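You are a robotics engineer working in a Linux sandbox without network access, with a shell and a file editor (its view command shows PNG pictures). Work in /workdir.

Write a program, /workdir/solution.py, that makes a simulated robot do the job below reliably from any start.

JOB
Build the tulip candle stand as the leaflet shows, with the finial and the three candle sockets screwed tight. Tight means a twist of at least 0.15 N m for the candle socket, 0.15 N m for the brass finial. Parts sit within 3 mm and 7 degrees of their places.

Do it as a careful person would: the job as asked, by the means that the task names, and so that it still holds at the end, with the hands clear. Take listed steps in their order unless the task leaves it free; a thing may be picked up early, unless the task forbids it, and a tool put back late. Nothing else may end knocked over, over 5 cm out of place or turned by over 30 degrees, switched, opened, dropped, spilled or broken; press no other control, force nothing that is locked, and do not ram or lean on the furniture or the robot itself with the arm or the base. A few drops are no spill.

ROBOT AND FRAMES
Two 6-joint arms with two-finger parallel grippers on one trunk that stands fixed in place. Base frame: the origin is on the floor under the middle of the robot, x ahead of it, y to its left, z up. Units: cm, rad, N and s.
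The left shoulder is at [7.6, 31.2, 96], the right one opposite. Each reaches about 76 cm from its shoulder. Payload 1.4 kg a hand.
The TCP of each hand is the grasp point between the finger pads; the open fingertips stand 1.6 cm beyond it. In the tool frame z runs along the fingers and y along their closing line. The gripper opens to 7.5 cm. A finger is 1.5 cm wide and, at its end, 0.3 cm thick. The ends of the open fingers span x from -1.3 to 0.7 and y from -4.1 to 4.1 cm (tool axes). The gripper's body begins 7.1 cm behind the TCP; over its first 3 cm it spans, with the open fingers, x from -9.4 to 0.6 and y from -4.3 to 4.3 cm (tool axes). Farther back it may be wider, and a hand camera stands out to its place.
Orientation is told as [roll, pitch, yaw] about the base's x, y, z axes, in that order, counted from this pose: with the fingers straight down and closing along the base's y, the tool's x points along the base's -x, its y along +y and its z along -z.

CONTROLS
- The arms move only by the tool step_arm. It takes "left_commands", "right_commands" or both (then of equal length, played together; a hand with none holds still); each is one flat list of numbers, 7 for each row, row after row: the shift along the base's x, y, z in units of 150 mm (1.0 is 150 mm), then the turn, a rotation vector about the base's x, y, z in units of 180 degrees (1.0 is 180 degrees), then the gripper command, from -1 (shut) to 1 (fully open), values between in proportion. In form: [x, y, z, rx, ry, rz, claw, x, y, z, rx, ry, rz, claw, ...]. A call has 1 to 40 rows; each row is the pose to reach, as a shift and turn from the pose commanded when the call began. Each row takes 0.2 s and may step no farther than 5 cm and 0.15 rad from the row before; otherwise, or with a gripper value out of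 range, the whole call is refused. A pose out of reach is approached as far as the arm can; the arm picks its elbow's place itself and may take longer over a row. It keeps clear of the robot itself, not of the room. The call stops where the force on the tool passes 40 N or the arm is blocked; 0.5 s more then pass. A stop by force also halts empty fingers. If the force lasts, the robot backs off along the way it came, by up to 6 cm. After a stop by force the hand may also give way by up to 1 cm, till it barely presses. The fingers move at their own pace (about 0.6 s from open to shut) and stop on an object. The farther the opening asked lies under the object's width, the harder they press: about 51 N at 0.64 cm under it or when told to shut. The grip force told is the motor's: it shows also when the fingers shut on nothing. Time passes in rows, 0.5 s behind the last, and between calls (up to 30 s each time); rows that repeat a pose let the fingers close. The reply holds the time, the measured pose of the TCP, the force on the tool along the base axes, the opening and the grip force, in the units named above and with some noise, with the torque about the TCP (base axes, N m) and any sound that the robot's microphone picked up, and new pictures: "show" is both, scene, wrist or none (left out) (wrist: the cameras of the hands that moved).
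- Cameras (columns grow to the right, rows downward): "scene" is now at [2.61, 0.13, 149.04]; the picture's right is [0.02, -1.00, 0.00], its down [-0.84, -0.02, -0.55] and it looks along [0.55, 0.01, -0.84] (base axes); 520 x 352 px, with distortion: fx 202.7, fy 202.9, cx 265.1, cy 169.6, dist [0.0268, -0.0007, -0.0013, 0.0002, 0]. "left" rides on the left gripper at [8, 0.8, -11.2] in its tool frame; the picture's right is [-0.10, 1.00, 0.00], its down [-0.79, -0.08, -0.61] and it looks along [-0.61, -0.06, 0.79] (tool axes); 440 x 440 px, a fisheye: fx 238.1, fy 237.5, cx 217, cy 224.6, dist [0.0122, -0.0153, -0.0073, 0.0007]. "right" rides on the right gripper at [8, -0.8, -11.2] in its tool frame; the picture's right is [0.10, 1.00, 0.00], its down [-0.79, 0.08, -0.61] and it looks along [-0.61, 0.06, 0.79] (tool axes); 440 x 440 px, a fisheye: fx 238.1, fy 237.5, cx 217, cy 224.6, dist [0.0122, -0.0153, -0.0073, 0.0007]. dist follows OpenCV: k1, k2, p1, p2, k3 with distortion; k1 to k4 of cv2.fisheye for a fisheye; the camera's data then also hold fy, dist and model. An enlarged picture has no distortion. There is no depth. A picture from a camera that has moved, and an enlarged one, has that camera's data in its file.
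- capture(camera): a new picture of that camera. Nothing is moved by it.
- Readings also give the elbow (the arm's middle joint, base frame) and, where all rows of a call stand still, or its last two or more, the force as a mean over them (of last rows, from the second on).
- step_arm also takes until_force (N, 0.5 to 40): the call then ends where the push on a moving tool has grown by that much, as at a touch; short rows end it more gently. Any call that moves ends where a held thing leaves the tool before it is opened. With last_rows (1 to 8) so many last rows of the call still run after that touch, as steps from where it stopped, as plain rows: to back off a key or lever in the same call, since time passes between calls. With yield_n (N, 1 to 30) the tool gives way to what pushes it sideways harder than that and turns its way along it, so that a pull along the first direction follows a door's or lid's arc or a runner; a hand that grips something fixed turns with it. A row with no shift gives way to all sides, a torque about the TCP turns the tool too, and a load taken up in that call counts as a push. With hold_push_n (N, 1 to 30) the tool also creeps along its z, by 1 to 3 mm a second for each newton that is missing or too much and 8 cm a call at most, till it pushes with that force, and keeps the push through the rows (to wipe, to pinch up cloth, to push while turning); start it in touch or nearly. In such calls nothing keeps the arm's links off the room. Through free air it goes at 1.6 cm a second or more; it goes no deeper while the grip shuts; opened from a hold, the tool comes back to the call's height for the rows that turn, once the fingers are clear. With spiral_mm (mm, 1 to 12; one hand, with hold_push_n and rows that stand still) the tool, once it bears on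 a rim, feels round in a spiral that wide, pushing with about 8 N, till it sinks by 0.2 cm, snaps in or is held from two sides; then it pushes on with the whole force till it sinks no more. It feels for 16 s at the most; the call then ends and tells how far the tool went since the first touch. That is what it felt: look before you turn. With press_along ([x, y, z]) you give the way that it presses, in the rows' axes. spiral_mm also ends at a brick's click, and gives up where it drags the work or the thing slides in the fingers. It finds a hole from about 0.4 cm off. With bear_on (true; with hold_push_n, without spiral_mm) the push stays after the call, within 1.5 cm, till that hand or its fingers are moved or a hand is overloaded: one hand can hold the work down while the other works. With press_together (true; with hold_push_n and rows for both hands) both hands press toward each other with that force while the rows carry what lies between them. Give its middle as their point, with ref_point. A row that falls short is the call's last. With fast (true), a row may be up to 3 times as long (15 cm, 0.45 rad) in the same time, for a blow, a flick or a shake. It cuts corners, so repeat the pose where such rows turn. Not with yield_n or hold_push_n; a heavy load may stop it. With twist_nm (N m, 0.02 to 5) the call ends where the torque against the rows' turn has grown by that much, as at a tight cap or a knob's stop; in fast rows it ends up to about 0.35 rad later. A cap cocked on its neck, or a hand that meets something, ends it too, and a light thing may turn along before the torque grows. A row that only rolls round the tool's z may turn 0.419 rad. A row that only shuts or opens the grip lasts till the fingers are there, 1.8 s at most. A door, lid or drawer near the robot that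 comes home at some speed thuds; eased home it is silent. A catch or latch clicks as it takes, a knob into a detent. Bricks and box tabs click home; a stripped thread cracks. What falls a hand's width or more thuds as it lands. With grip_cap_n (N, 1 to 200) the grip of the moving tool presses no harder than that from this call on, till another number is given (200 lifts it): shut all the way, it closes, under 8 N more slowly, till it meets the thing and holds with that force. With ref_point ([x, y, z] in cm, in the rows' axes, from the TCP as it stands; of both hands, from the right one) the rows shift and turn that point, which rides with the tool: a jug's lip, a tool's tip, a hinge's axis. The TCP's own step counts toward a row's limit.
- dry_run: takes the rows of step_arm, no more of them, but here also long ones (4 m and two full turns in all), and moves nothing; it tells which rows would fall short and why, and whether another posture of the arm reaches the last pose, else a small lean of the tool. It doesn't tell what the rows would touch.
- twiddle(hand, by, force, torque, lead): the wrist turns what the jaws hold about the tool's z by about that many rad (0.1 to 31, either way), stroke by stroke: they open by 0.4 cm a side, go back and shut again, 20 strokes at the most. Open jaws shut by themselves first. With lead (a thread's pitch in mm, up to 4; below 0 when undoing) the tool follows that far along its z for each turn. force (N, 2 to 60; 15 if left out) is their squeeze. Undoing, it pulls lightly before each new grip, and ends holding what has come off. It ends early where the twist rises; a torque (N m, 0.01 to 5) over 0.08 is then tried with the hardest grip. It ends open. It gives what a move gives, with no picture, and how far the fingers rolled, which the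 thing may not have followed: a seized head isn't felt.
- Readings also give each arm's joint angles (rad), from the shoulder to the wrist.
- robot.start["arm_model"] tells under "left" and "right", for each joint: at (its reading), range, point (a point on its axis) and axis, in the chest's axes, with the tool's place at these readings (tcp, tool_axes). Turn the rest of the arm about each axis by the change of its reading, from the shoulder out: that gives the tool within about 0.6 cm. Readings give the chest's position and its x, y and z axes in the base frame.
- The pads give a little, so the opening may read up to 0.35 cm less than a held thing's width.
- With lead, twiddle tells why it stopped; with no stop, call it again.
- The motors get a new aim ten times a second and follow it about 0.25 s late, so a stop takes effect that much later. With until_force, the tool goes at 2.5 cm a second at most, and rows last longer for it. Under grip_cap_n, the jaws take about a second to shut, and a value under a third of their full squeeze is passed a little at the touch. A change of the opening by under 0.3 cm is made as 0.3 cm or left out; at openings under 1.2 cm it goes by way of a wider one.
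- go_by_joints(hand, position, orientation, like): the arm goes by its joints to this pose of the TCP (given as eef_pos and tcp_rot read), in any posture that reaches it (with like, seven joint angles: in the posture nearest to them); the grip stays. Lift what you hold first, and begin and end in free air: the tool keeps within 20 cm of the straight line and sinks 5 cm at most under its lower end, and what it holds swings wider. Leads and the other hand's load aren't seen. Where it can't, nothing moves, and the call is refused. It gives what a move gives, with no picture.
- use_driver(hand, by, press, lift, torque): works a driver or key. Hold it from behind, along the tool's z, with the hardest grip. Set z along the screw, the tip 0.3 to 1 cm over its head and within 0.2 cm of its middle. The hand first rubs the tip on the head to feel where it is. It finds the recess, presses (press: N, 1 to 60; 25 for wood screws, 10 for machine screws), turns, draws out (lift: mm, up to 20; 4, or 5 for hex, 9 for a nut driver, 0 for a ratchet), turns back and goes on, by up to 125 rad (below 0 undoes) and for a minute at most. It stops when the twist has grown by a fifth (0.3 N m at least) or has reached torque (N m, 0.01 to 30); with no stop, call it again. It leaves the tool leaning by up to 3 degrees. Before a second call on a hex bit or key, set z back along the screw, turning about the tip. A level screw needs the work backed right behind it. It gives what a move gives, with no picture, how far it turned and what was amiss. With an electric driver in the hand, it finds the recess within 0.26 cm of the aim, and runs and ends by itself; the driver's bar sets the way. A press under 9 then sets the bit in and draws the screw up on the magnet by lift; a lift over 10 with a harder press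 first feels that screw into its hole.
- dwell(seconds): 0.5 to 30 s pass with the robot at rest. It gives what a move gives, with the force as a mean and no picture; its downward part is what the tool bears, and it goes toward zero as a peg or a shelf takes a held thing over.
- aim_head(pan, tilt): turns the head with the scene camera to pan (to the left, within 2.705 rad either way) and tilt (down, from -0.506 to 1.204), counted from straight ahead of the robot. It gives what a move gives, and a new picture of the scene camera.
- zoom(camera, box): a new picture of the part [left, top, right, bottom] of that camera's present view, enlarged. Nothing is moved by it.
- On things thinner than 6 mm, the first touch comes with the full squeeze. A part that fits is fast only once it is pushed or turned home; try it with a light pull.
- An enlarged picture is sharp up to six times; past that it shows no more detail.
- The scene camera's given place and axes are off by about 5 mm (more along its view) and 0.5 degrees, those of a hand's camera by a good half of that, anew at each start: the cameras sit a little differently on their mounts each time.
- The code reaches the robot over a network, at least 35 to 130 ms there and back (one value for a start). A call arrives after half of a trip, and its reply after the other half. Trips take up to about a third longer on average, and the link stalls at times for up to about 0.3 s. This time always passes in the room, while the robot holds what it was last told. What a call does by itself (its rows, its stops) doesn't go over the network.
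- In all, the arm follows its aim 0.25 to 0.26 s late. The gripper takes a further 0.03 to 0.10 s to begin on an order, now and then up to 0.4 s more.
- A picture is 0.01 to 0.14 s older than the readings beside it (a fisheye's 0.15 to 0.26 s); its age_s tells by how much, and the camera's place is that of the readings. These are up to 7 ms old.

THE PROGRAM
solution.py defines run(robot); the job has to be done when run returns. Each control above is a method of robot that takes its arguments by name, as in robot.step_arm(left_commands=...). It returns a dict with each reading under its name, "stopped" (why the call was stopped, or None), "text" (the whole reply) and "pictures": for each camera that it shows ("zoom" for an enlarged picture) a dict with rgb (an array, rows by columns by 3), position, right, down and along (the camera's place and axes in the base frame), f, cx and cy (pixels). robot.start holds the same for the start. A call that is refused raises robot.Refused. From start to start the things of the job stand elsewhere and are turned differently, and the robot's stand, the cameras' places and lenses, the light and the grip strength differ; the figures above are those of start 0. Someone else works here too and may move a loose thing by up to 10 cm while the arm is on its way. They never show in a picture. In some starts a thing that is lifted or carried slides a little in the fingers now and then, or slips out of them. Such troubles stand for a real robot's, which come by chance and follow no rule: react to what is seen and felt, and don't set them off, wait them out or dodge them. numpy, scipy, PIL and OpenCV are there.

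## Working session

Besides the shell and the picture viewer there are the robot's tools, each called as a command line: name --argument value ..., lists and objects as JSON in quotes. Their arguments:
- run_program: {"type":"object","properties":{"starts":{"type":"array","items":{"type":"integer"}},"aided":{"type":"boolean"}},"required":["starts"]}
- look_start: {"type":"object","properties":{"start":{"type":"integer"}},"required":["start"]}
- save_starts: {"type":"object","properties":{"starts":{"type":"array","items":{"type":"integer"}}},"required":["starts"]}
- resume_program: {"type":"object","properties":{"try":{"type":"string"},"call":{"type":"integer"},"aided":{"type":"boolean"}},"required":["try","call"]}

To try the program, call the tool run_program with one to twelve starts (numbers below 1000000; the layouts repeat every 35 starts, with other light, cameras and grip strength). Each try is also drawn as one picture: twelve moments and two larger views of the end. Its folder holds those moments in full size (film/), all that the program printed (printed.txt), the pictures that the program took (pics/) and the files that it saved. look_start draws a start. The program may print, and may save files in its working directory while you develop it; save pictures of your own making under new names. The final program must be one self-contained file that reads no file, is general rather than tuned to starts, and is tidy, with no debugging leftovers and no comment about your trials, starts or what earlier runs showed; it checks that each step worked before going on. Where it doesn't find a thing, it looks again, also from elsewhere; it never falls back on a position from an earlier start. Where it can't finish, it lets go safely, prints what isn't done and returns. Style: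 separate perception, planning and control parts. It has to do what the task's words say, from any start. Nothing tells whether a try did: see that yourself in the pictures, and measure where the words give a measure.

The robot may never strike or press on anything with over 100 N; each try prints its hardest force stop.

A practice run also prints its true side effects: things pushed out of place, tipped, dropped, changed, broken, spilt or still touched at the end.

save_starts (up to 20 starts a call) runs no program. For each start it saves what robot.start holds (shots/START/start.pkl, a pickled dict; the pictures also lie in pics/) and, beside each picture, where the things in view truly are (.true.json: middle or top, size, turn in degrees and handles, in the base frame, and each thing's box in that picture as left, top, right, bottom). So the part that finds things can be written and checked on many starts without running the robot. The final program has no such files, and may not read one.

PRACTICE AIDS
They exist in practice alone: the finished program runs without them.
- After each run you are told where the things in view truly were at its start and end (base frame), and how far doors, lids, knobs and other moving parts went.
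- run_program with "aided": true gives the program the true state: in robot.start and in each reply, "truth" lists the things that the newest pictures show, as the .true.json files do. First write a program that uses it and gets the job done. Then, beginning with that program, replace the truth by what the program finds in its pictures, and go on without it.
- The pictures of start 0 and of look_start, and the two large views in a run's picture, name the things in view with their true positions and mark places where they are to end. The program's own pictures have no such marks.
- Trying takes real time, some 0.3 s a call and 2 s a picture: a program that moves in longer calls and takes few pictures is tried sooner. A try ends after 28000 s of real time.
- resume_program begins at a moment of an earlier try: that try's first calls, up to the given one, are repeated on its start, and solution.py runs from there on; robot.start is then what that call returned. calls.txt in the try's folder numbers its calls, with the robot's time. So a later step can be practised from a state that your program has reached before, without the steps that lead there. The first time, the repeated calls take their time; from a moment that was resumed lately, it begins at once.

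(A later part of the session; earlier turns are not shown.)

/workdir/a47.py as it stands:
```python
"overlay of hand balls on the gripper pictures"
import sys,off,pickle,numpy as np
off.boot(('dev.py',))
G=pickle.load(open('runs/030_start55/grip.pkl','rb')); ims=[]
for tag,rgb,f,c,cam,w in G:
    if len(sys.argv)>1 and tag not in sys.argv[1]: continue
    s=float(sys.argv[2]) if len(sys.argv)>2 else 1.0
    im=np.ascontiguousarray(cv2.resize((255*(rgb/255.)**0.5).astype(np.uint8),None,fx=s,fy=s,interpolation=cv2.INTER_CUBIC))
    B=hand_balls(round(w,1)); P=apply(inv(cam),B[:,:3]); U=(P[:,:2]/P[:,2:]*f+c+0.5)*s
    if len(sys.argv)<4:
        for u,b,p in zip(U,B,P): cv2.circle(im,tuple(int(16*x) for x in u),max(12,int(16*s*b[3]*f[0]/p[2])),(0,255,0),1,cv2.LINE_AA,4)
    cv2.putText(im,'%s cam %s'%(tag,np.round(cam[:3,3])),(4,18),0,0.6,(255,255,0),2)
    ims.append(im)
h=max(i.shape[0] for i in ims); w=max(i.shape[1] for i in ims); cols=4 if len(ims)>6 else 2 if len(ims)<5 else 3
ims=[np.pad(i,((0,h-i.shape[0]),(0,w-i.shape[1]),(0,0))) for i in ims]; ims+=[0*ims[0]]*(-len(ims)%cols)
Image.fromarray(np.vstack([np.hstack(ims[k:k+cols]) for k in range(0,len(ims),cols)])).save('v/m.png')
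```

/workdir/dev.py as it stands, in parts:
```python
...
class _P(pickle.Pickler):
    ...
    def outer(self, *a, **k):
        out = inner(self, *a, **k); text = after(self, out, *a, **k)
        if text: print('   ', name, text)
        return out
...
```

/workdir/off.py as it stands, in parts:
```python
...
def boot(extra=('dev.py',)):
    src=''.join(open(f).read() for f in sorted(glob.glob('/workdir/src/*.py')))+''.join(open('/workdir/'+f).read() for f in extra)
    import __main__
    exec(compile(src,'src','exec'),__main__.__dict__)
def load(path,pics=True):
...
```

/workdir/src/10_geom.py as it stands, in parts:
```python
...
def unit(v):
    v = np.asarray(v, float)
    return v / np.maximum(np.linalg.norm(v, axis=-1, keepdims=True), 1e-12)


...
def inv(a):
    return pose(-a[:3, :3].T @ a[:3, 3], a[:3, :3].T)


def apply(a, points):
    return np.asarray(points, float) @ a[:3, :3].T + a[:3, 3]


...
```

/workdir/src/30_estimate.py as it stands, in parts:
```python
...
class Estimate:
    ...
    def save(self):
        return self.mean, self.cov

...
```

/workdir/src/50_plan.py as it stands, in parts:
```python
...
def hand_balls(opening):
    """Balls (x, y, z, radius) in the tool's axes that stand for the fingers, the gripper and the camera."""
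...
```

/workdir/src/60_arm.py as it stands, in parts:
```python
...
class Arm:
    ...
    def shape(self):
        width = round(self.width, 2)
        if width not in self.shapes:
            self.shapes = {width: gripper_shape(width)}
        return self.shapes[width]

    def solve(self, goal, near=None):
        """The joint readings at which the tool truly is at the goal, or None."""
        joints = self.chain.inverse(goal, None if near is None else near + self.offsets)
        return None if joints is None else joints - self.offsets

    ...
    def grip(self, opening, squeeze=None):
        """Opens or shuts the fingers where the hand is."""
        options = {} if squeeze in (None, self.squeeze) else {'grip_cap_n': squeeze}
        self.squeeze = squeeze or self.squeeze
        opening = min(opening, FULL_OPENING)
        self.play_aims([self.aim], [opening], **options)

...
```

```bash
cd /workdir; cat src/70_skills.py src/80_job.py
```

```text
# =====================================================================================
# Control: handling the parts
# =====================================================================================

FREE_TWIST, STROKE_TWIST, TIGHT_TWIST, FIRM_SQUEEZE = 0.12, 0.22, 0.32, 48
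TOUCH, MOST_NUDGE, BUMP = 3.5, 9, 13


class Hands:
    """What the arms do with the parts, each move checked by the cameras or by feel."""

    def __init__(self, eyes, plan):
        self.eyes, self.plan = eyes, plan
        self.watchers = []

    def go(self, arm, goal, opening=None):
        if opening and not arm.held:
            arm.opening = opening
        arm.follow(self.plan.route(arm, goal))

    def is_out(self, arm):
        return np.linalg.norm((arm.at - self.plan.rest_pose(arm))[:3, 3]) > 4

    def rest(self, arm):
        if self.is_out(arm):
            self.go(arm, self.plan.rest_pose(arm))

    def withdraw(self, arm, height):
        arm.follow(self.plan.way_up(arm, height))

    def calibrate(self, arm, tray):
        """Learns how an arm's readings and camera are off, by looking at a tray and at the foot."""
        eyes, foot = self.eyes, self.eyes.foot
        self.go(arm, self.plan.viewpoint(arm, np.r_[tray, 0]), FULL_OPENING)
        eyes.overlook(arm, [part for part in eyes.loose if np.linalg.norm(part.middle[:2] - tray) < 20])
        if eyes.lost:
            eyes.search_with(arm)
        for turn, opening in ((30 * DEG, FULL_OPENING), (-30 * DEG, 3.0)):
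            self.go(arm, self.plan.viewpoint(arm, foot.at[:3, 3], turn * arm.sign, 35 * DEG, 7), opening)
            if opening == FULL_OPENING:
                foot.loosen(spread(2, 0, 0, 2))
                self.confirm(eyes.overlook(arm, [foot]), foot)
            self.confirm(eyes.look([arm], (foot.at[:3, 3] + 12 * Z + arm.at[:3, 3]) / 2, 7), foot)

    def confirm(self, fit, part, least=CLEAR):
        """Makes sure that a part, or the foot with all that is on it, shows in the pictures of a fit."""
        if fit.support(self.eyes.stand if part is self.eyes.foot else [part]) < least:
            fit.undo()
            if part in self.eyes.loose:
                self.eyes.doubt(part)
            raise Trouble('the %s is not where it was' % part.kind)

    def examine(self, part):
        """Looks closely, with the head and with a hand, at a part that was found out of its place."""
        eyes, centre = self.eyes, part.middle
        overhead = eyes.zoom(None, centre, part.kind.size + 3)
        arm = min(eyes.arms, key=lambda arm: np.linalg.norm(centre - arm.chain.base) + 15 * bool(arm.held))
        self.go(arm, self.plan.viewpoint(arm, centre))
        eyes.overlook(arm, [other for other in eyes.near(centre, 15) if not other.rivals])
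        eyes.examine(part, [overhead, eyes.zoom(arm, centre, part.kind.size + 4)])
        self.rest(arm)

    def approach(self, arm, part, goal):
        """Brings the open fingers straight down round a part; goal tells the tool's pose from where the part is seen."""
        kind, lift = part.kind, part.kind.lift
        centre = lambda: apply(part.at, (3, 0, 11) if kind is FOOT else (kind.middle + kind.grip_point) / 2)
        radius = 1.25 * min(kind.size, 5)
        self.go(arm, self.plan.overhead(arm, goal(), kind), kind.opening)
        if part in self.eyes.loose:
            self.eyes.check_round(arm, part.middle)
        arm.move(shifted(goal(), lift * Z), 1.0)
        part.loosen(spread(0.3, 1, 0.05, 3) if is_lying(part.at) else spread(0.15, 0, 0, 0.1 if kind.round else 1))
        for _ in range(3):
            self.confirm(self.eyes.look([arm], centre() + Z, max(7, radius)), part)
            off = np.linalg.norm(goal()[:2, 3] - arm.at[:2, 3])
            if off > 0.3:
                arm.move(shifted(goal(), lift * Z), 0.5)
            if off < 0.8:
                break
        for _ in range(2):
            with suppress(Stop):
                arm.move(goal(), 0.5, until_force=BUMP)
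            touches, short = arm.force[2] > TOUCH, arm.at[2, 3] - goal()[2, 3]
            if touches or short < 0.4:
                break
        if short > 0.7:
            raise Trouble('the fingers met something on their way to the %s' % kind)
        self.confirm(self.eyes.look([arm], centre(), max(4.5, radius)), part, 0.25)
        end = goal()
        if touches:
            end[2, 3] = max(end[2, 3], arm.at[2, 3] + 0.15)
            arm.move(end, 0.3)
        arm.settle(end, 0 * Z, np.array([1, 1, 0.7, 4, 4, 4]), 0.13)

    def clasp(self, arm, kind, squeeze):
        arm.grip(0, squeeze)
        if not arm.grips(kind):
            arm.grip(0)
        if not arm.grips(kind):
            raise Trouble('the fingers missed the %s' % kind)

    def pick(self, arm, part, tilt, azimuth):
        kind, turn = part.kind, azimuth - part.yaw
        self.approach(arm, part, lambda: grasp(kind, part.at, part.yaw + turn, tilt))
        self.clasp(arm, kind, kind.squeeze)
        if part.shape is not kind.shape and not part.upended:
            self.eyes.holders.append(part.at[:3, 3])
            part.shape = kind.shape
        if part.seat:
            part.seat.fill(None)
            part.rest = np.eye(4)
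        part.attach(arm, np.r_[0.05, 0.3, 0.05, np.array([2, 1, 2]) * DEG])
        arm.held = part
        part.centre_in_hand()
        arm.move(shifted(arm.at, 3 * Z), 0.4)
        self.check_load(arm, self.eyes.look([arm], part.middle, max(4, 1.3 * kind.size)))

    def check_load(self, arm, fit):
        """Makes sure that the held part is seen as it lies in the fingers."""
        part = arm.held
        if not arm.grips(part.kind):
            raise Trouble('the %s has slipped' % part.kind)
        if fit.support([part]) < 0.5 or not part.kind.round:
            fit.retry(part, fit.promising(part, part.big_slips()))
            self.confirm(fit, part)

    def inspect(self, part, seat, radius):
        """Looks at a part and at its seat together."""
        kind = part.kind
        mouth = apply(seat.at, (0, 0, min(seat.entry, 2.5)))
        under = apply(part.at, (min(1, kind.grip_at), 0, min(kind.height / 2, 2)))
        return self.eyes.look(self.watchers, (mouth + under) / 2, max(radius, np.linalg.norm(mouth - under) / 2 + 2.5))

    def align(self, arm, seat, azimuth, height=None, tolerance=0.06, tries=6):
        part = arm.held
        height = seat.miss(part)[2] if height is None else height
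        weights = np.array([1, 1, 0.25, 3.5, 3.5, 0.3 if part.kind.round else 3.5])
        arm.settle(holding_at(part, seat, height, azimuth), part.local[:3, 3], weights, tolerance, tries)

    def line_up(self, arm, seat, azimuth):
        """Brings the held part to just above its seat, with the other hand's camera watching from the side."""
        part, watcher = arm.held, self.plan.other(arm)
        self.rest(watcher)
        self.go(arm, holding_at(part, seat, self.plan.hover(seat), azimuth))
        watcher.opening = FULL_OPENING
        track = self.plan.way_to_watch(watcher, apply(seat.at, (0, 0, min(seat.entry, 4))), holding_at(part, seat, 0, azimuth))
        self.watchers = [arm, watcher] if track else [arm]
        if track:
            watcher.follow(track)
        self.eyes.foot.loosen(spread(0.15, 0, 0, 0.7))
        if seat.parent is not self.eyes.foot:
            seat.parent.loosen(spread(0.01, 0.3))
        part.allow_slip(0.15, 3 * DEG)
        fit = self.inspect(part, seat, 7)
        self.confirm(fit, self.eyes.foot, 0.28)
        self.check_load(arm, fit)
        if np.hypot(*seat.miss(part)[:2]) > 0.4:
            arm.move(holding_at(part, seat, seat.miss(part)[2], azimuth), 0.4)
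        arm.move(holding_at(part, seat, seat.entry + 1.1, azimuth), 0.5)
        self.poise(arm, seat, azimuth)

    def poise(self, arm, seat, azimuth):
        """Sets the held part exactly over its seat."""
        part = arm.held
        arm.move(holding_at(part, seat, seat.entry + 0.45, azimuth), 0.3)
        part.allow_slip(0.05, DEG)
        self.check_load(arm, self.inspect(part, seat, 4.5))
        self.align(arm, seat, azimuth, seat.entry + 0.3, 0.12 if part.kind is GLASS else 0.06)

    def feed(self, arm, seat, azimuth):
        """Feeds a branch's peg into its pocket in short steps and looks after each, as it may catch and swing unfelt.

        The peg is kept toward the wrist's side of the pocket, where it does not dig in.
        """
        part = arm.held
        side = (apply(arm.at, -17 * Z) - part.at[:3, 3]) * (1, 1, 0)
        side /= max(np.linalg.norm(side), 6)
        height = lambda: seat.miss(part)[2]
        ease = lambda to, lean: arm.move(shifted(holding_at(part, seat, to, azimuth), lean * side), 0.25, arm.bearing_force)
        for _ in range(14):
            goal = max(min(height() - 0.7, seat.entry - 0.55), -0.05)
            ease(goal, 0.08 if goal > 0 else 0.04)
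            if height() > goal + 0.35:
                ease(height() + 0.1, 0.2)
                ease(goal, 0.16)
            self.review(arm, seat)
            if seat.holds(part) and height() < 0.2:
                return
            if height() > seat.entry - 0.3:
                arm.move(shifted(arm.at, (seat.entry + 0.7 - height()) * Z), 0.3)
                self.poise(arm, seat, azimuth)
            elif np.linalg.norm(seat.miss(part)[3:]) > 1.5 * DEG:
                ease(height() + 0.05, 0.04)
        raise Trouble('the %s does not go into its pocket' % part.kind)

    def review(self, arm, seat):
        """Looks how the held part stands to its seat after it may have touched that."""
        arm.held.allow_slip(0.05, 4 * DEG)
        self.eyes.foot.loosen(spread(0.03, 0, 0, 0.3))
        self.check_load(arm, self.inspect(arm.held, seat, 4.5))

    def lower(self, arm, seat, azimuth):
        """Lets the held part down on its seat, or on the first turn of its thread, and presses lightly.

        A glass has much play round its socket, so it is set down again if it stands off centre.
        """
        part = arm.held
        end = seat.entry - 0.3 if part.kind.screws else 0.0
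        stops = (seat.entry - 1.5, 3.3, 2.0) if part.kind is GLASS else (seat.entry - 0.4, seat.entry - 1.1)
        for attempt in range(5):
            before = seat.miss(part)[2]
            for height in [stop for stop in stops if end + 0.4 < stop < before] + [end]:
                arm.move(shifted(arm.at, (height - seat.miss(part)[2]) * Z), 0.25, arm.bearing_force)
                if seat.miss(part)[2] > height + 0.45:
                    break
                if part.kind is GLASS and height == 3.3:
                    self.check_load(arm, self.inspect(part, seat, 5.5))
                if height > end:
                    self.align(arm, seat, azimuth, None, 0.09, 2)
            arm.bear(-2.0 * Z)
            self.review(arm, seat)
            aside, height = np.hypot(*seat.miss(part)[:2]), seat.miss(part)[2]
            if part.kind.upended and height < 0.13:
                part.shape = part.kind.upended
                raise Trouble('the %s met no thread, so it is upside down' % part.kind)
            if aside < 0.3 and height < end + (0.2 if part.kind.screws else 0.3):
                if part.kind is not GLASS or aside < 0.11 + 0.05 * attempt:
                    return
                arm.move(holding_at(part, seat, 0.35, azimuth), 0.15)
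                self.align(arm, seat, azimuth, 0.3)
            elif aside > 0.2 or height > min(before - 0.2, seat.entry - 0.45) or part.kind is GLASS:
                arm.move(shifted(arm.at, (seat.entry + 0.9 - height) * Z), 0.3)
                self.poise(arm, seat, azimuth)
        raise Trouble('the %s does not go on its place' % part.kind)

    def let_go(self, arm, seat):
        part = arm.held
        arm.bear(0 * Z)
        part.attach(seat.parent, spread(0.05, 1))
        arm.held = None
        seat.fill(part)
        arm.grip(part.kind.opening)

    def check_seated(self, seat):
        """Makes sure that a part that was let go sits where it belongs."""
        part = seat.part
        last = part.local
        home = seat.local @ upright((0, 0, 0), azimuth_of((inv(seat.local) @ last)[:3, 0]) * part.kind.round)
        part.put(seat.parent, home, spread(0.12, 2, 0.12, 0.1 if part.kind.round else 2))
        self.eyes.foot.loosen(spread(0.05, 0, 0, 0.5))
        fit = self.inspect(part, seat, max(5, 1.4 * part.kind.size))
        if fit.support([part]) < 0.45:
            fit.retry(part, [difference(last, home)])
        if fit.support([part]) < 0.25:
            self.eyes.lose(part)
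            raise Trouble('the %s is not to be seen on its place' % part.kind)
        if not seat.holds(part):
            raise Trouble('the %s does not sit right' % part.kind)

    def turn(self, arm, seat, angle):
        """Turns the gripped part clockwise by an angle; tells whether it met a twist on the way."""
        axis, start, parts = seat.at[:3, 3], arm.at, math.ceil(angle / (95 * DEG))
        for index in range(parts):
            shares = (index + eased(math.ceil(angle / parts / 0.1) + 1)) / parts
            track = arm.track([turned_about(start, axis, -share * angle) for share in shares])
            try:
                arm.follow(track, -1.5 * Z, twist_nm=STROKE_TWIST)
            except Stop as stop:
                if arm.grips(seat.kind) and 'force' in str(stop):
                    raise
                return True
            if arm.torque[2] > 0.8 * STROKE_TWIST:
                return True
        return False

    def tighten(self, arm, seat, angle):
        """Turns the firmly gripped part on in small steps while it resists; tells what is left of an angle, or None if tight.

        It is tight if the twist at rest rises high, or stays up as the pads slide.
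        """
        start, twists = arm.at, []
        for turn in np.arange(2.5 * DEG, min(angle, 50 * DEG), 2.5 * DEG):
            arm.follow(arm.track([turned_about(start, seat.at[:3, 3], -turn)]), -1.5 * Z)
            twists.append(arm.torque[2])
            if twists[-1] > TIGHT_TWIST or len(twists) >= 8 and min(twists[-5:]) > STROKE_TWIST:
                return None
            if len(twists) >= 6 and max(twists[-2:]) < FREE_TWIST:
                break
        arm.grip(0, seat.kind.squeeze)
        return angle - turn

    def start_thread(self, arm, seat):
        """Gives the held part its first turn, where there is room for that, and tries by a light pull that its thread took."""
        self.rest(self.plan.other(arm))
        self.watchers = [arm]
        angle = self.plan.first_stroke(arm, seat)
        if angle > 85 * DEG:
            self.turn(arm, seat, angle)
            before = arm.at
            arm.bear(2.5 * Z)
            if arm.at[2, 3] - before[2, 3] > 0.4:
                raise Trouble('the thread of the %s has not taken' % seat.kind)

    def swing(self, arm, seat, azimuth, tilt):
        """Takes the open fingers round a screwed part to another azimuth and tilt."""
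        at = pose((*seat.at[:2, 3], seat.part.at[2, 3]))
< truncated lines 309-316 >
...ew_thread(self, seat):
        """Looks how far down its thread a part has got."""
        part, last = seat.part, seat.part.local[:3, 3]
        part.loosen(spread(0.02, 0.3, 0.15, 0))
        self.eyes.foot.loosen(spread(0.08, 0, 0, 0.7))
        fit = self.inspect(part, seat, 5)
        if fit.support([part]) < 0.5:
            fit.retry(part, [np.r_[apply(seat.local, height * Z) - last, 0, 0, 0] for height in (0, 0.3, 0.6, 0.9)])
        self.confirm(fit, part, 0.25)

    def regain(self, seat):
        """Brings the fingers of the handier arm round a part that is on its thread, and tells which arm that is."""
        arm = max(self.plan.arms, key=lambda arm: self.plan.choose_stroke(arm, seat)[0])
        tilt, first, angle = self.stroke(arm, seat)
        self.watchers = [arm]
        self.approach(arm, seat.part, lambda: grasp(seat.kind, seat.part.at, first - angle / 2, max(tilt, 20 * DEG)))
        return arm

    def stroke(self, arm, seat):
        """The tilt, the first azimuth and the angle of an arm's strokes."""
        _, tilt, first, angle = self.plan.choose_stroke(arm, seat)
        if tilt is None:
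            raise Trouble('there is no room to turn the %s' % seat.kind)
        return tilt, first, angle

    def screw(self, arm, seat):
        """Screws a part in, stroke by stroke, and tries its tightness whenever a stroke has met a twist or it looks home."""
        part, kind = seat.part, seat.kind
        tilt, first, angle = self.stroke(arm, seat)
        home = False
        for count in range(round(24 * math.pi / angle)):
            self.swing(arm, seat, first, tilt)
            if count % 3 == 0 or home:
                self.review_thread(seat)
            home = home or seat.miss(part)[2] < 0.03
            arm.settle(grasp(kind, pose((*seat.at[:2, 3], part.at[2, 3])), first, tilt), 0 * Z,
                       np.array([1, 1, 0.5, 3, 3, 0.3]), 0.2, 3)
            self.clasp(arm, kind, FIRM_SQUEEZE if home else kind.squeeze)
            left = self.tighten(arm, seat, angle) if home else angle
            home = left is None or self.turn(arm, seat, left)
            arm.bear(0 * Z)
            arm.grip(kind.opening)
            if left is None:
                return self.swing(arm, seat, first - angle / 2, max(tilt, 20 * DEG))
        raise Trouble('the %s does not get tight' % kind)

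    def straighten(self, arm, seat, skew, beyond):
        """Grips a socket, and leads it sideways with a growing push to undo the skew of its branch.

        The hand goes a length beyond that, as the joints, the pads and the branch give.
        """
        branch, hold = seat.parent, apply(inv(arm.at), apply(seat.part.at, SOCKET.grip_point)) * (1, 0, 1)
        way, length = -np.sign(skew) * branch.seat.at[:3, 1], abs(skew) * CUP_REACH + beyond
        self.clasp(arm, SOCKET, SOCKET.squeeze)
        start = arm.at
        track = arm.track(line(start, shifted(start, length * way), 0.1))
        branch.loosen(spread(0, 0, 0, 3))
        for push in np.arange(0, MOST_NUDGE, 0.35):
            arm.follow(track[-1:] if push else track, push * way)
            if way @ (apply(arm.at, hold) - apply(start, hold)) > length - 0.03:
                break
        arm.bear(0 * Z)
        arm.grip(SOCKET.opening)
        branch.put(branch.parent, branch.local @ upright((0, 0, 0), -branch.skew), spread(0.02, 0.2, 0.02, 3))
        self.withdraw(arm, SOCKET.lift)

    def put_down(self, arm, seat=None):
        """Sets the held part on a free place, which is handy for a seat if one is given, and lets it go."""
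        part, tool = arm.held, self.plan.choose_spot(arm, seat)
        self.go(arm, shifted(tool, 2.5 * Z))
        arm.move(tool, 0.3, arm.bearing_force)
        arm.bear(-2.0 * Z)
        self.release(arm)
        self.withdraw(arm, part.kind.lift)
        if part.upended:
            self.eyes.lose(part)

    def release(self, arm):
        part = arm.held
        arm.bear(0 * Z)
        part.attach(self.eyes.table, spread(0.3, 2))
        arm.held = None
        arm.grip(part.kind.opening)

    def tow(self, arm, tilt, poses):
        """Draws the foot through some poses by the end of a bracket, lifting it just enough to ease it along."""
        foot = self.eyes.foot
        turn = round(wrap(azimuth_of(poses[0][:3, 0]) - foot.yaw) / THIRD) * THIRD
        foot.nominal = foot.nominal @ upright((0, 0, 0), turn)
        self.approach(arm, foot, lambda: grasp(FOOT, foot.at, foot.yaw + math.pi, tilt))
        self.clasp(arm, FOOT, FOOT.squeeze)
        hold = inv(foot.at) @ arm.at
        try:
            arm.bear(8 * Z)
            for leg in range(3):
                tools = [at @ hold for at in poses[6 * leg:6 * leg + 7]]
                path = [between(a, b, t) for a, b in zip(tools[:-1], tools[1:])
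                        for t in np.linspace(0, 1, 1 + math.ceil(np.linalg.norm((a - b)[:3, 3]) / 0.45))[1:]]
                if path:
                    arm.follow(arm.track(path), 8 * Z + 5 * poses[6][:3, 0] * (leg == 1))
        finally:
            at = arm.at @ inv(hold)
            arm.slacken(upright((*at[:2, 3], foot.at[2, 3]), azimuth_of(at[:3, 0])) @ hold)
            at = arm.at @ inv(hold)
            foot.put(self.eyes.table, upright((*at[:2, 3], 0), azimuth_of(at[:3, 0])), spread(0.5, 0.02, 0.01, 3))
            arm.grip(3.5)
        self.withdraw(arm, 4.5)
        self.confirm(self.eyes.look([arm], foot.at[:3, 3] + 10 * Z, 8), foot)


# =====================================================================================
# The job
# =====================================================================================

class Job:
    """Goes through the leaflet, and starts a step over where it did not work."""

    ATTEMPTS = 8

    def __init__(self, robot):
        estimate, link = Estimate(), Link(robot)
        self.arms = [Arm(link, side, estimate) for side in ('left', 'right')]
        self.eyes = Eyes(link, estimate, self.arms)
        self.plan = Planner(self.eyes, self.arms)
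        self.hands = Hands(self.eyes, self.plan)
        self.seats = {}

    def insist(self, step, *arguments):
        """Does a step; after trouble it takes the hands away, looks at everything again and starts the step over."""
        for attempt in range(self.ATTEMPTS):
            try:
                if attempt:
                    self.recover(keep_hold=attempt % 2 == 1)
                step(*arguments)
                for arm in self.arms:
                    arm.approve()
                return
            except Exception as trouble:
                print('Trouble:', trouble)
                self.plan.setbacks += [arm.at for arm in self.arms]
        raise Trouble('no attempt worked')

    def free_hands(self, keep_hold=False):
        """Takes both hands clear of the work."""
        for arm in self.arms:
            part = arm.held
            if part and not arm.grips(part.kind):
                arm.grip(0)
            if part and arm.width < 0.25:
                arm.held = None
                self.eyes.lose(part)
            if not arm.held and arm.opening == 0:
                arm.grip(arm.width + 1.6)
            if self.hands.is_out(arm):
                with suppress(Stop):
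                    arm.bear(arm.bearing_force)
                    self.hands.withdraw(arm, float(np.clip(self.plan.summit() + 3 - arm.at[2, 3], 0, 7)) + 1)
        self.rest_hands(keep_hold)

    def rest_hands(self, keep_hold=False):
        """Takes the hands to their rest: first the idle one, unless the other is in its way."""
        idle, busy = sorted(self.arms, key=lambda arm: (bool(arm.held), -np.linalg.norm((arm.at - self.eyes.foot.at)[:2, 3])))
        with suppress(NoWay):
            self.hands.rest(idle)
        for arm in (busy, idle):
            if arm.held and (arm.held.upended or not (keep_hold and arm.grips(arm.held.kind))):
                self.hands.put_down(arm)
            self.hands.rest(arm)

    def recover(self, keep_hold=False):
        if self.eyes.layout:
            self.free_hands(keep_hold)
            for arm in self.arms:
                arm.fall_back()
            self.eyes.survey()
            self.examine()

    def examine(self):
        for part in self.eyes.loose:
            if part.rivals:
                self.hands.examine(part)

    def need(self, kind):
        """The parts of a kind that stand ready; if none is known, it looks for them with the hands' cameras too."""
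        eyes = self.eyes
        ready = lambda: [part for part in eyes.parts if part.kind is kind and not part.seat]
        middle, *trays = eyes.layout.places
        for arm, place in zip(self.arms * 2, (*trays, middle, middle)):
            if not ready():
                self.hands.go(arm, self.plan.viewpoint(arm, np.r_[place, 0]), FULL_OPENING)
                eyes.search_with(arm)
                self.hands.rest(arm)
                self.examine()
        if not ready():
            raise Trouble('no %s is to be seen' % kind)
        return ready()

    def look_round(self):
        for arm in self.arms:
            arm.park_at(self.plan.rest_pose(arm))
        for pan, tilt in ((0.0, 1.0), (0.0, 0.85), (0.25, 1.1), (-0.25, 1.1)):
            self.eyes.turn_head(pan, tilt)
            if self.eyes.map_trays():
                self.eyes.survey()
                return self.need(FOOT)
        raise Trouble('the trays are not to be seen')

    def calibrate(self, arm, tray):
        self.need(FOOT)
        self.hands.calibrate(arm, tray)
        self.hands.rest(arm)
        self.eyes.map_trays()
        self.examine()

    def place_foot(self):
        """Brings the foot to where both arms will reach all its branches."""
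        self.need(FOOT)
        for _ in range(2):
            tow = self.plan.choose_tow()
            if tow is None:
                return
            if any(arm.held for arm in self.arms):
                self.rest_hands()
            self.hands.rest(self.plan.other(tow[0]))
            self.hands.tow(*tow)

    def fetch(self, seat):
        """Takes up a part for a seat and tells with which arm.

        One that lies awkwardly is first laid down in a better way; where it is hemmed in, a neighbour is moved.
        """
        self.rest_hands()
        self.eyes.remember()
        parts = [seat.part] if seat.part else self.need(seat.kind)
        choice = self.plan.choose_fetch(parts, seat)
        neighbours = [other for other in self.eyes.near(parts[0].middle, parts[0].kind.size + 2) if other in self.eyes.loose]
        if choice is None and (move := self.plan.choose_fetch(parts) or self.plan.choose_fetch(neighbours)):
            self.hands.pick(*move)
            self.hands.put_down(move[0], seat if move[1] in parts else None)
            self.recover()
            choice = self.plan.choose_fetch(self.need(seat.kind), seat)
        if choice is None:
            raise Trouble('no arm can take a %s to its place' % seat.kind)
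        self.hands.pick(*choice)
        return choice[0]

    def mount(self, seat):
        """Puts a part on a seat, screws it tight if it is of that kind, and checks it."""
        hands, plan, kind = self.hands, self.plan, seat.kind
        if len(self.eyes.stand) < 2:
            self.place_foot()
        if seat.part and kind.screws:
            arm = hands.regain(seat)
        else:
            arm = next((arm for arm in self.arms if arm.held and arm.held.kind is kind), None) or self.fetch(seat)
            azimuth = plan.choose_azimuth(arm, seat)
            hands.line_up(arm, seat, azimuth)
            (hands.feed if kind is BRANCH else hands.lower)(arm, seat, azimuth)
            if kind.screws:
                hands.start_thread(arm, seat)
            hands.let_go(arm, seat)
        if kind.screws:
            hands.screw(arm, seat)
        hands.withdraw(arm, kind.lift)
        hands.check_seated(seat)
        seat.done = True

    def straighten(self):
        """Sets the branches in line again that the tightening of their sockets has turned in their pockets."""
        seats, beyond = [seat for seat in self.seats[SOCKET] if seat.done], 0.27
        self.look_over()
        for count in range(6):
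            seat = max(seats, key=lambda seat: abs(seat.parent.skew))
            skew = seat.parent.skew
            if abs(skew) < (0.6 + 0.15 * count) * DEG:
                return
            self.hands.straighten(self.hands.regain(seat), seat, skew, beyond)
            self.look_over()
            beyond = np.clip(beyond + 0.7 * np.sign(skew) * seat.parent.skew * CUP_REACH, 0.1, 0.45)

    def look_over(self):
        self.rest_hands()
        self.hands.confirm(self.eyes.look_over(), self.eyes.foot)

    def prepare(self):
        self.insist(self.look_round)
        for arm, tray in zip(self.arms, self.eyes.layout.trays):
            self.insist(self.calibrate, arm, tray)
        self.insist(self.place_foot)

    def assemble(self):
        """Fills all empty seats in the leaflet's order."""
        for kind, carrier, places, entry in LEAFLET:
            if kind not in self.seats:
                self.seats[kind] = [Seat(kind, part, place, entry)
                                    for part in self.eyes.stand if part.kind is carrier for place in places]
            while seats := [seat for seat in self.seats[kind] if not seat.done]:
                self.insist(self.mount, self.plan.choose_seat(seats))
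                if kind is SOCKET:
                    with suppress(Trouble):
                        self.insist(self.straighten)

    def build(self):
        """Builds the stand, looks it over with the hands clear, and mends what is amiss."""
        self.prepare()
        for _ in range(2):
            self.assemble()
            self.insist(self.free_hands)
            missing = self.eyes.missing()
            if not missing:
                return
            for part in missing:
                self.eyes.lose(part)
            self.recover()

    def finish(self):
        """Takes the hands clear, and tells what is left undone."""
        for attempt in range(4):
            try:
                for arm in self.arms:
                    if arm.held and attempt > 1:
                        self.hands.release(arm)
                self.free_hands()
                break
            except Exception as trouble:
                print('Trouble:', trouble)
        undone = [(kind.count - sum(seat.done for seat in self.seats.get(kind, [])), kind) for kind, *_ in LEAFLET]
        askew = sum(seat.done and abs(seat.part.skew) > 2.5 * DEG for seat in self.seats.get(BRANCH, []))
        undone = ['%d x %s' % entry for entry in undone + [(askew, 'setting a branch in line')] if entry[0]]
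        print('Not done: ' + ', '.join(undone) if undone else 'The candle stand is built.')


def run(robot):
    job = Job(robot)
    try:
        job.build()
    except Exception as trouble:
        print('Giving up:', trouble)
    job.finish()
```

```bash
cd /workdir; python a47.py "abcdefghijklmnop" 0.8; python -c "
from PIL import Image; print(Image.open('v/m.png').size)"
```

```text
(1664, 1056)
```

View /workdir/v/m.png

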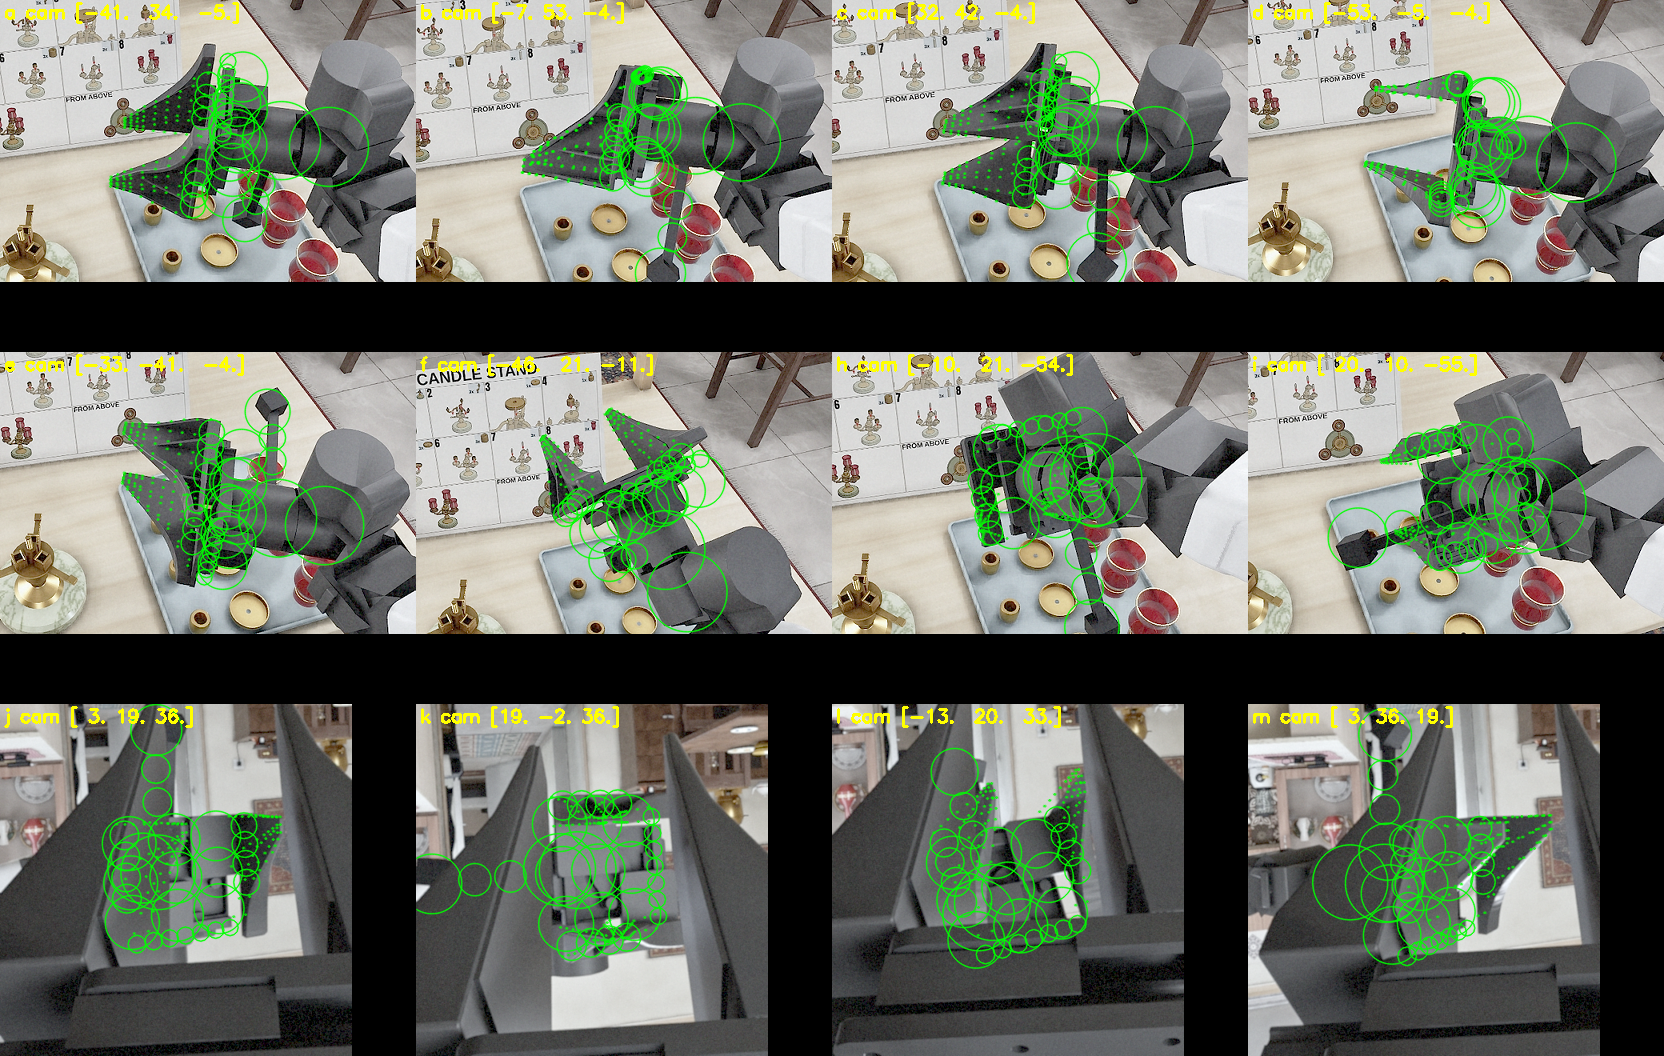

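```bash
cd /workdir; cat > a48.py <<'E'
"enlarged gripper views with a tool-frame wire of candidate boxes"
import sys,off,pickle,numpy as np
off.boot(('dev.py',))
G={g[0]:g for g in pickle.load(open('runs/030_start55/grip.pkl','rb'))}
ims=[]; s=4
for tag in sys.argv[1]:
    _,rgb,f,c,cam,w=G[tag]
    im=np.ascontiguousarray(cv2.resize((255*(rgb/255.)**0.45).astype(np.uint8),None,fx=s,fy=s,interpolation=cv2.INTER_CUBIC))
    pr=lambda P:(lambda Q:(Q[:,:2]/Q[:,2:]*f+c+0.5)*s)(apply(inv(cam),P))
    box=pr(np.array(list(product((-11,1),(-8,8),(-8,1.5))),float)); lo=np.maximum(box.min(0),0).astype(int); 
    mid=pr(np.array([(-4.5,0,-4.)]))[0]; lo=np.maximum(mid-420,0).astype(int)
    if len(sys.argv)>2:
        B=hand_balls(round(w,1)); P=apply(inv(cam),B[:,:3]); U=pr(B[:,:3])
        for u,b,p in zip(U,B,P):
            if b[2]>-7.3: cv2.circle(im,tuple(int(16*x) for x in u),max(24,int(16*s*b[3]*f[0]/p[2])),(0,255,0),1,cv2.LINE_AA,4)
    im=im[lo[1]:lo[1]+840,lo[0]:lo[0]+840].copy(); im=np.pad(im,((0,840-im.shape[0]),(0,840-im.shape[1]),(0,0)))
    cv2.putText(im,'%s cam %s off %s'%(tag,np.round(cam[:3,3]),lo),(4,18),0,0.6,(255,255,0),2); print(tag,lo,w)
    ims.append(im)
Image.fromarray(np.vstack([np.hstack(ims[k:k+2]) for k in range(0,len(ims),2)])).save('v/m.png')
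E
python a48.py adef
```

```text
a [469 208] 7.2
d [464 277] 7.2
e [454 333] 7.2
f [589 107] 7.2
```

View /workdir/v/m.png

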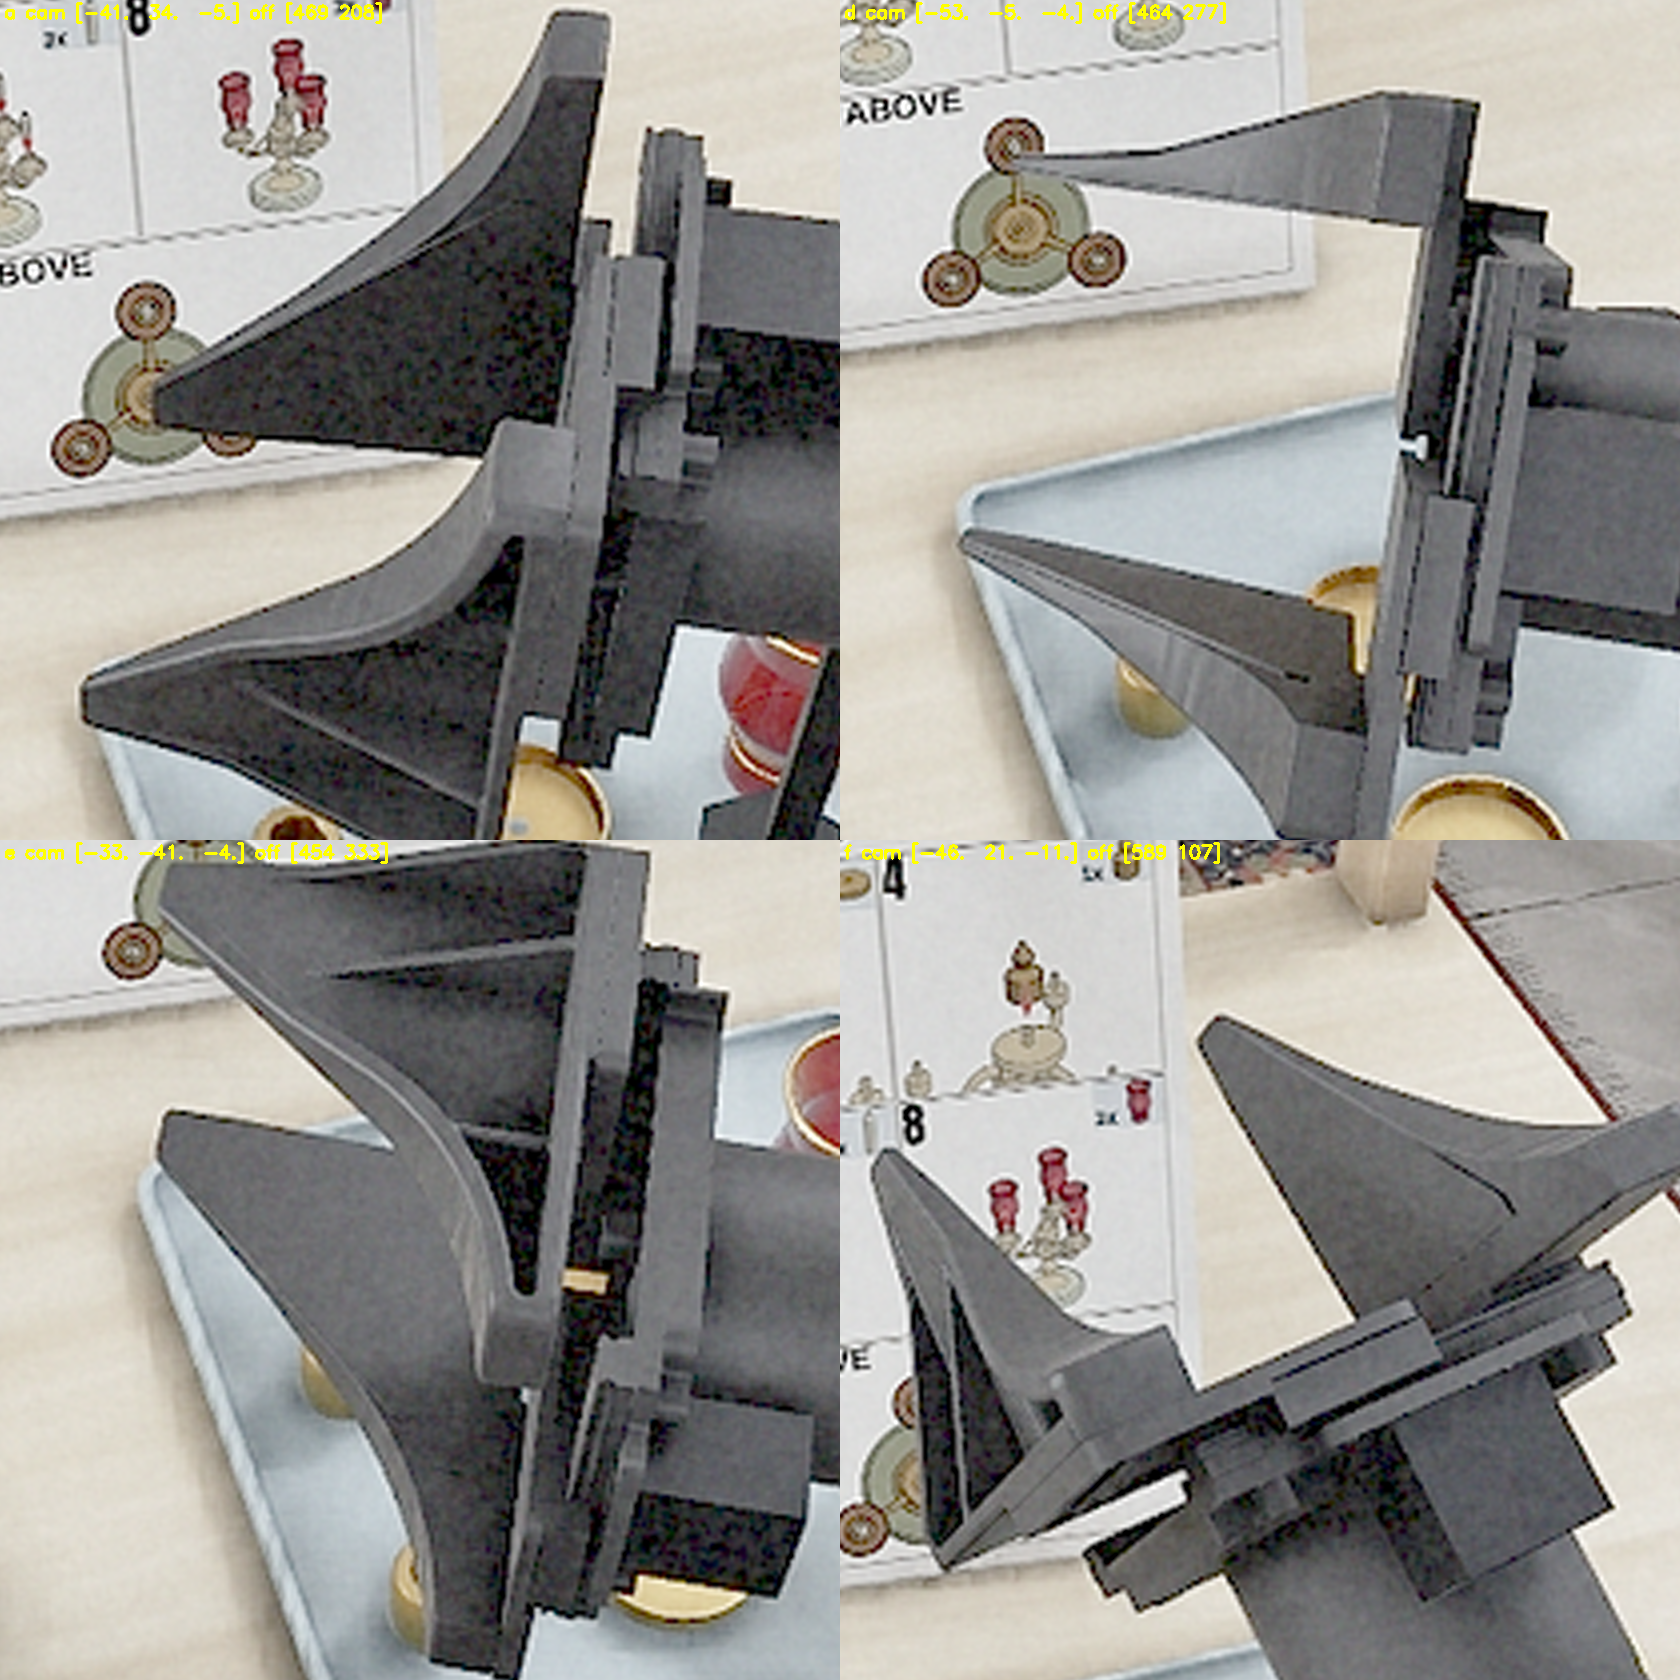

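```bash
cd /workdir; cat > a49.py <<'E'
import sys,off,pickle,numpy as np
off.boot(('dev.py',))
G={g[0]:g for g in pickle.load(open('runs/030_start55/grip.pkl','rb'))}
OFF=dict(a=(469,208),d=(464,277),e=(454,333),f=(589,107))
def tri(name,**obs):
    A=np.zeros((3,3)); b=np.zeros(3); R=[]
    for t,u in obs.items():
        _,rgb,f,c,cam,w=G[t]; v=((np.array(u)+OFF[t])/4-0.5-c)/f; d=unit(cam[:3,:3]@np.r_[v,1]); M=np.eye(3)-np.outer(d,d); A+=M; b+=M@cam[:3,3]; R.append((M,cam[:3,3]))
    p=np.linalg.solve(A,b); print(name,np.round(p,2),np.round([np.linalg.norm(M@(p-o)) for M,o in R],2))
tri('+ inner front',a=(500,422),d=(457,725),f=(328,485),e=(432,818))
tri('+ outer front',a=(497,510),d=(440,830),f=(215,535))
tri('+ outer back',a=(570,517),f=(245,598))
tri('- outer front',a=(553,12),d=(540,92),e=(490,470))
tri('- inner front',a=(540,75),d=(532,218),e=(480,538))
tri('- outer back',a=(610,15),d=(610,98),e=(558,480))
tri('+ tip back',a=(86,680),d=(125,535),e=(160,320),f=(48,310))
tri('- tip back',a=(158,385),d=(180,160),e=(165,62),f=(380,178))
E
python a49.py
```

```text
+ inner front [-9.66  4.41 -5.25] [0.12 0.27 0.14 0.18]
+ outer front [-9.2   6.11 -5.26] [0.22 0.12 0.29]
+ outer back [-10.49   6.94  -6.39] [0.07 0.07]
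- outer front [-9.24 -5.9  -5.18] [0.17 0.09 0.1 ]
- inner front [-9.31 -3.99 -5.22] [0.04 0.05 0.08]
- outer back [-9.27 -5.95 -6.21] [0.13 0.05 0.11]
+ tip back [-0.43  3.69  1.39] [0.03 0.15 0.08 0.1 ]
- tip back [-0.33 -3.82  1.39] [0.03 0.08 0.04 0.07]
```

```bash
cd /workdir; cat > a50.py <<'E'
import sys,off,pickle,numpy as np
off.boot(('dev.py',))
G={g[0]:g for g in pickle.load(open('runs/030_start55/grip.pkl','rb'))}
H=np.array([(1.45,-0.43,0.3),(-0.4,-2.03,0.6),(-2.2,-3.8,1.3),(-3.7,-5.5,1.85),(-4.7,-7.3,2.2),(-5.2,-9.3,2.4),(-7.1,-9.3,2.4)])
ims=[]; s=4
for tag in sys.argv[1]:
    _,rgb,f,c,cam,w=G[tag]
    im=np.ascontiguousarray(cv2.resize((255*(rgb/255.)**0.45).astype(np.uint8),None,fx=s,fy=s,interpolation=cv2.INTER_CUBIC))
    pr=lambda P:(lambda Q:(Q[:,:2]/Q[:,2:]*f+c+0.5)*s)(apply(inv(cam),P))
    mid=pr(np.array([(-4.5,0,-4.)]))[0]; lo=np.maximum(mid-480,0).astype(int)
    for side in (1,-1):
        for col,P in (((0,255,0),np.c_[H[:,1],side*(w/2+H[:,2]),H[:,0]]),((255,0,0),np.c_[H[:,1],side*(w/2+0*H[:,2]),H[:,0]]),((0,200,255),np.c_[0.68+0*H[:,1],side*(w/2+H[:,2]),H[:,0]])):
            U=pr(P); cv2.polylines(im,[np.int32(U*16)],False,col,1,cv2.LINE_AA,4)
            for u in U: cv2.circle(im,tuple(int(x) for x in u),3,col,-1)
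    im=im[lo[1]:lo[1]+960,lo[0]:lo[0]+800].copy(); im=np.pad(im,((0,960-im.shape[0]),(0,800-im.shape[1]),(0,0)))
    cv2.putText(im,'%s cam %s'%(tag,np.round(cam[:3,3])),(4,18),0,0.6,(255,255,0),2)
    ims.append(im)
Image.fromarray(np.vstack([np.hstack(ims[k:k+2]) for k in range(0,len(ims),2)])).resize((1400,1680)).save('v/m.png')
E
python a50.py abde
```

```text
(no output)
```

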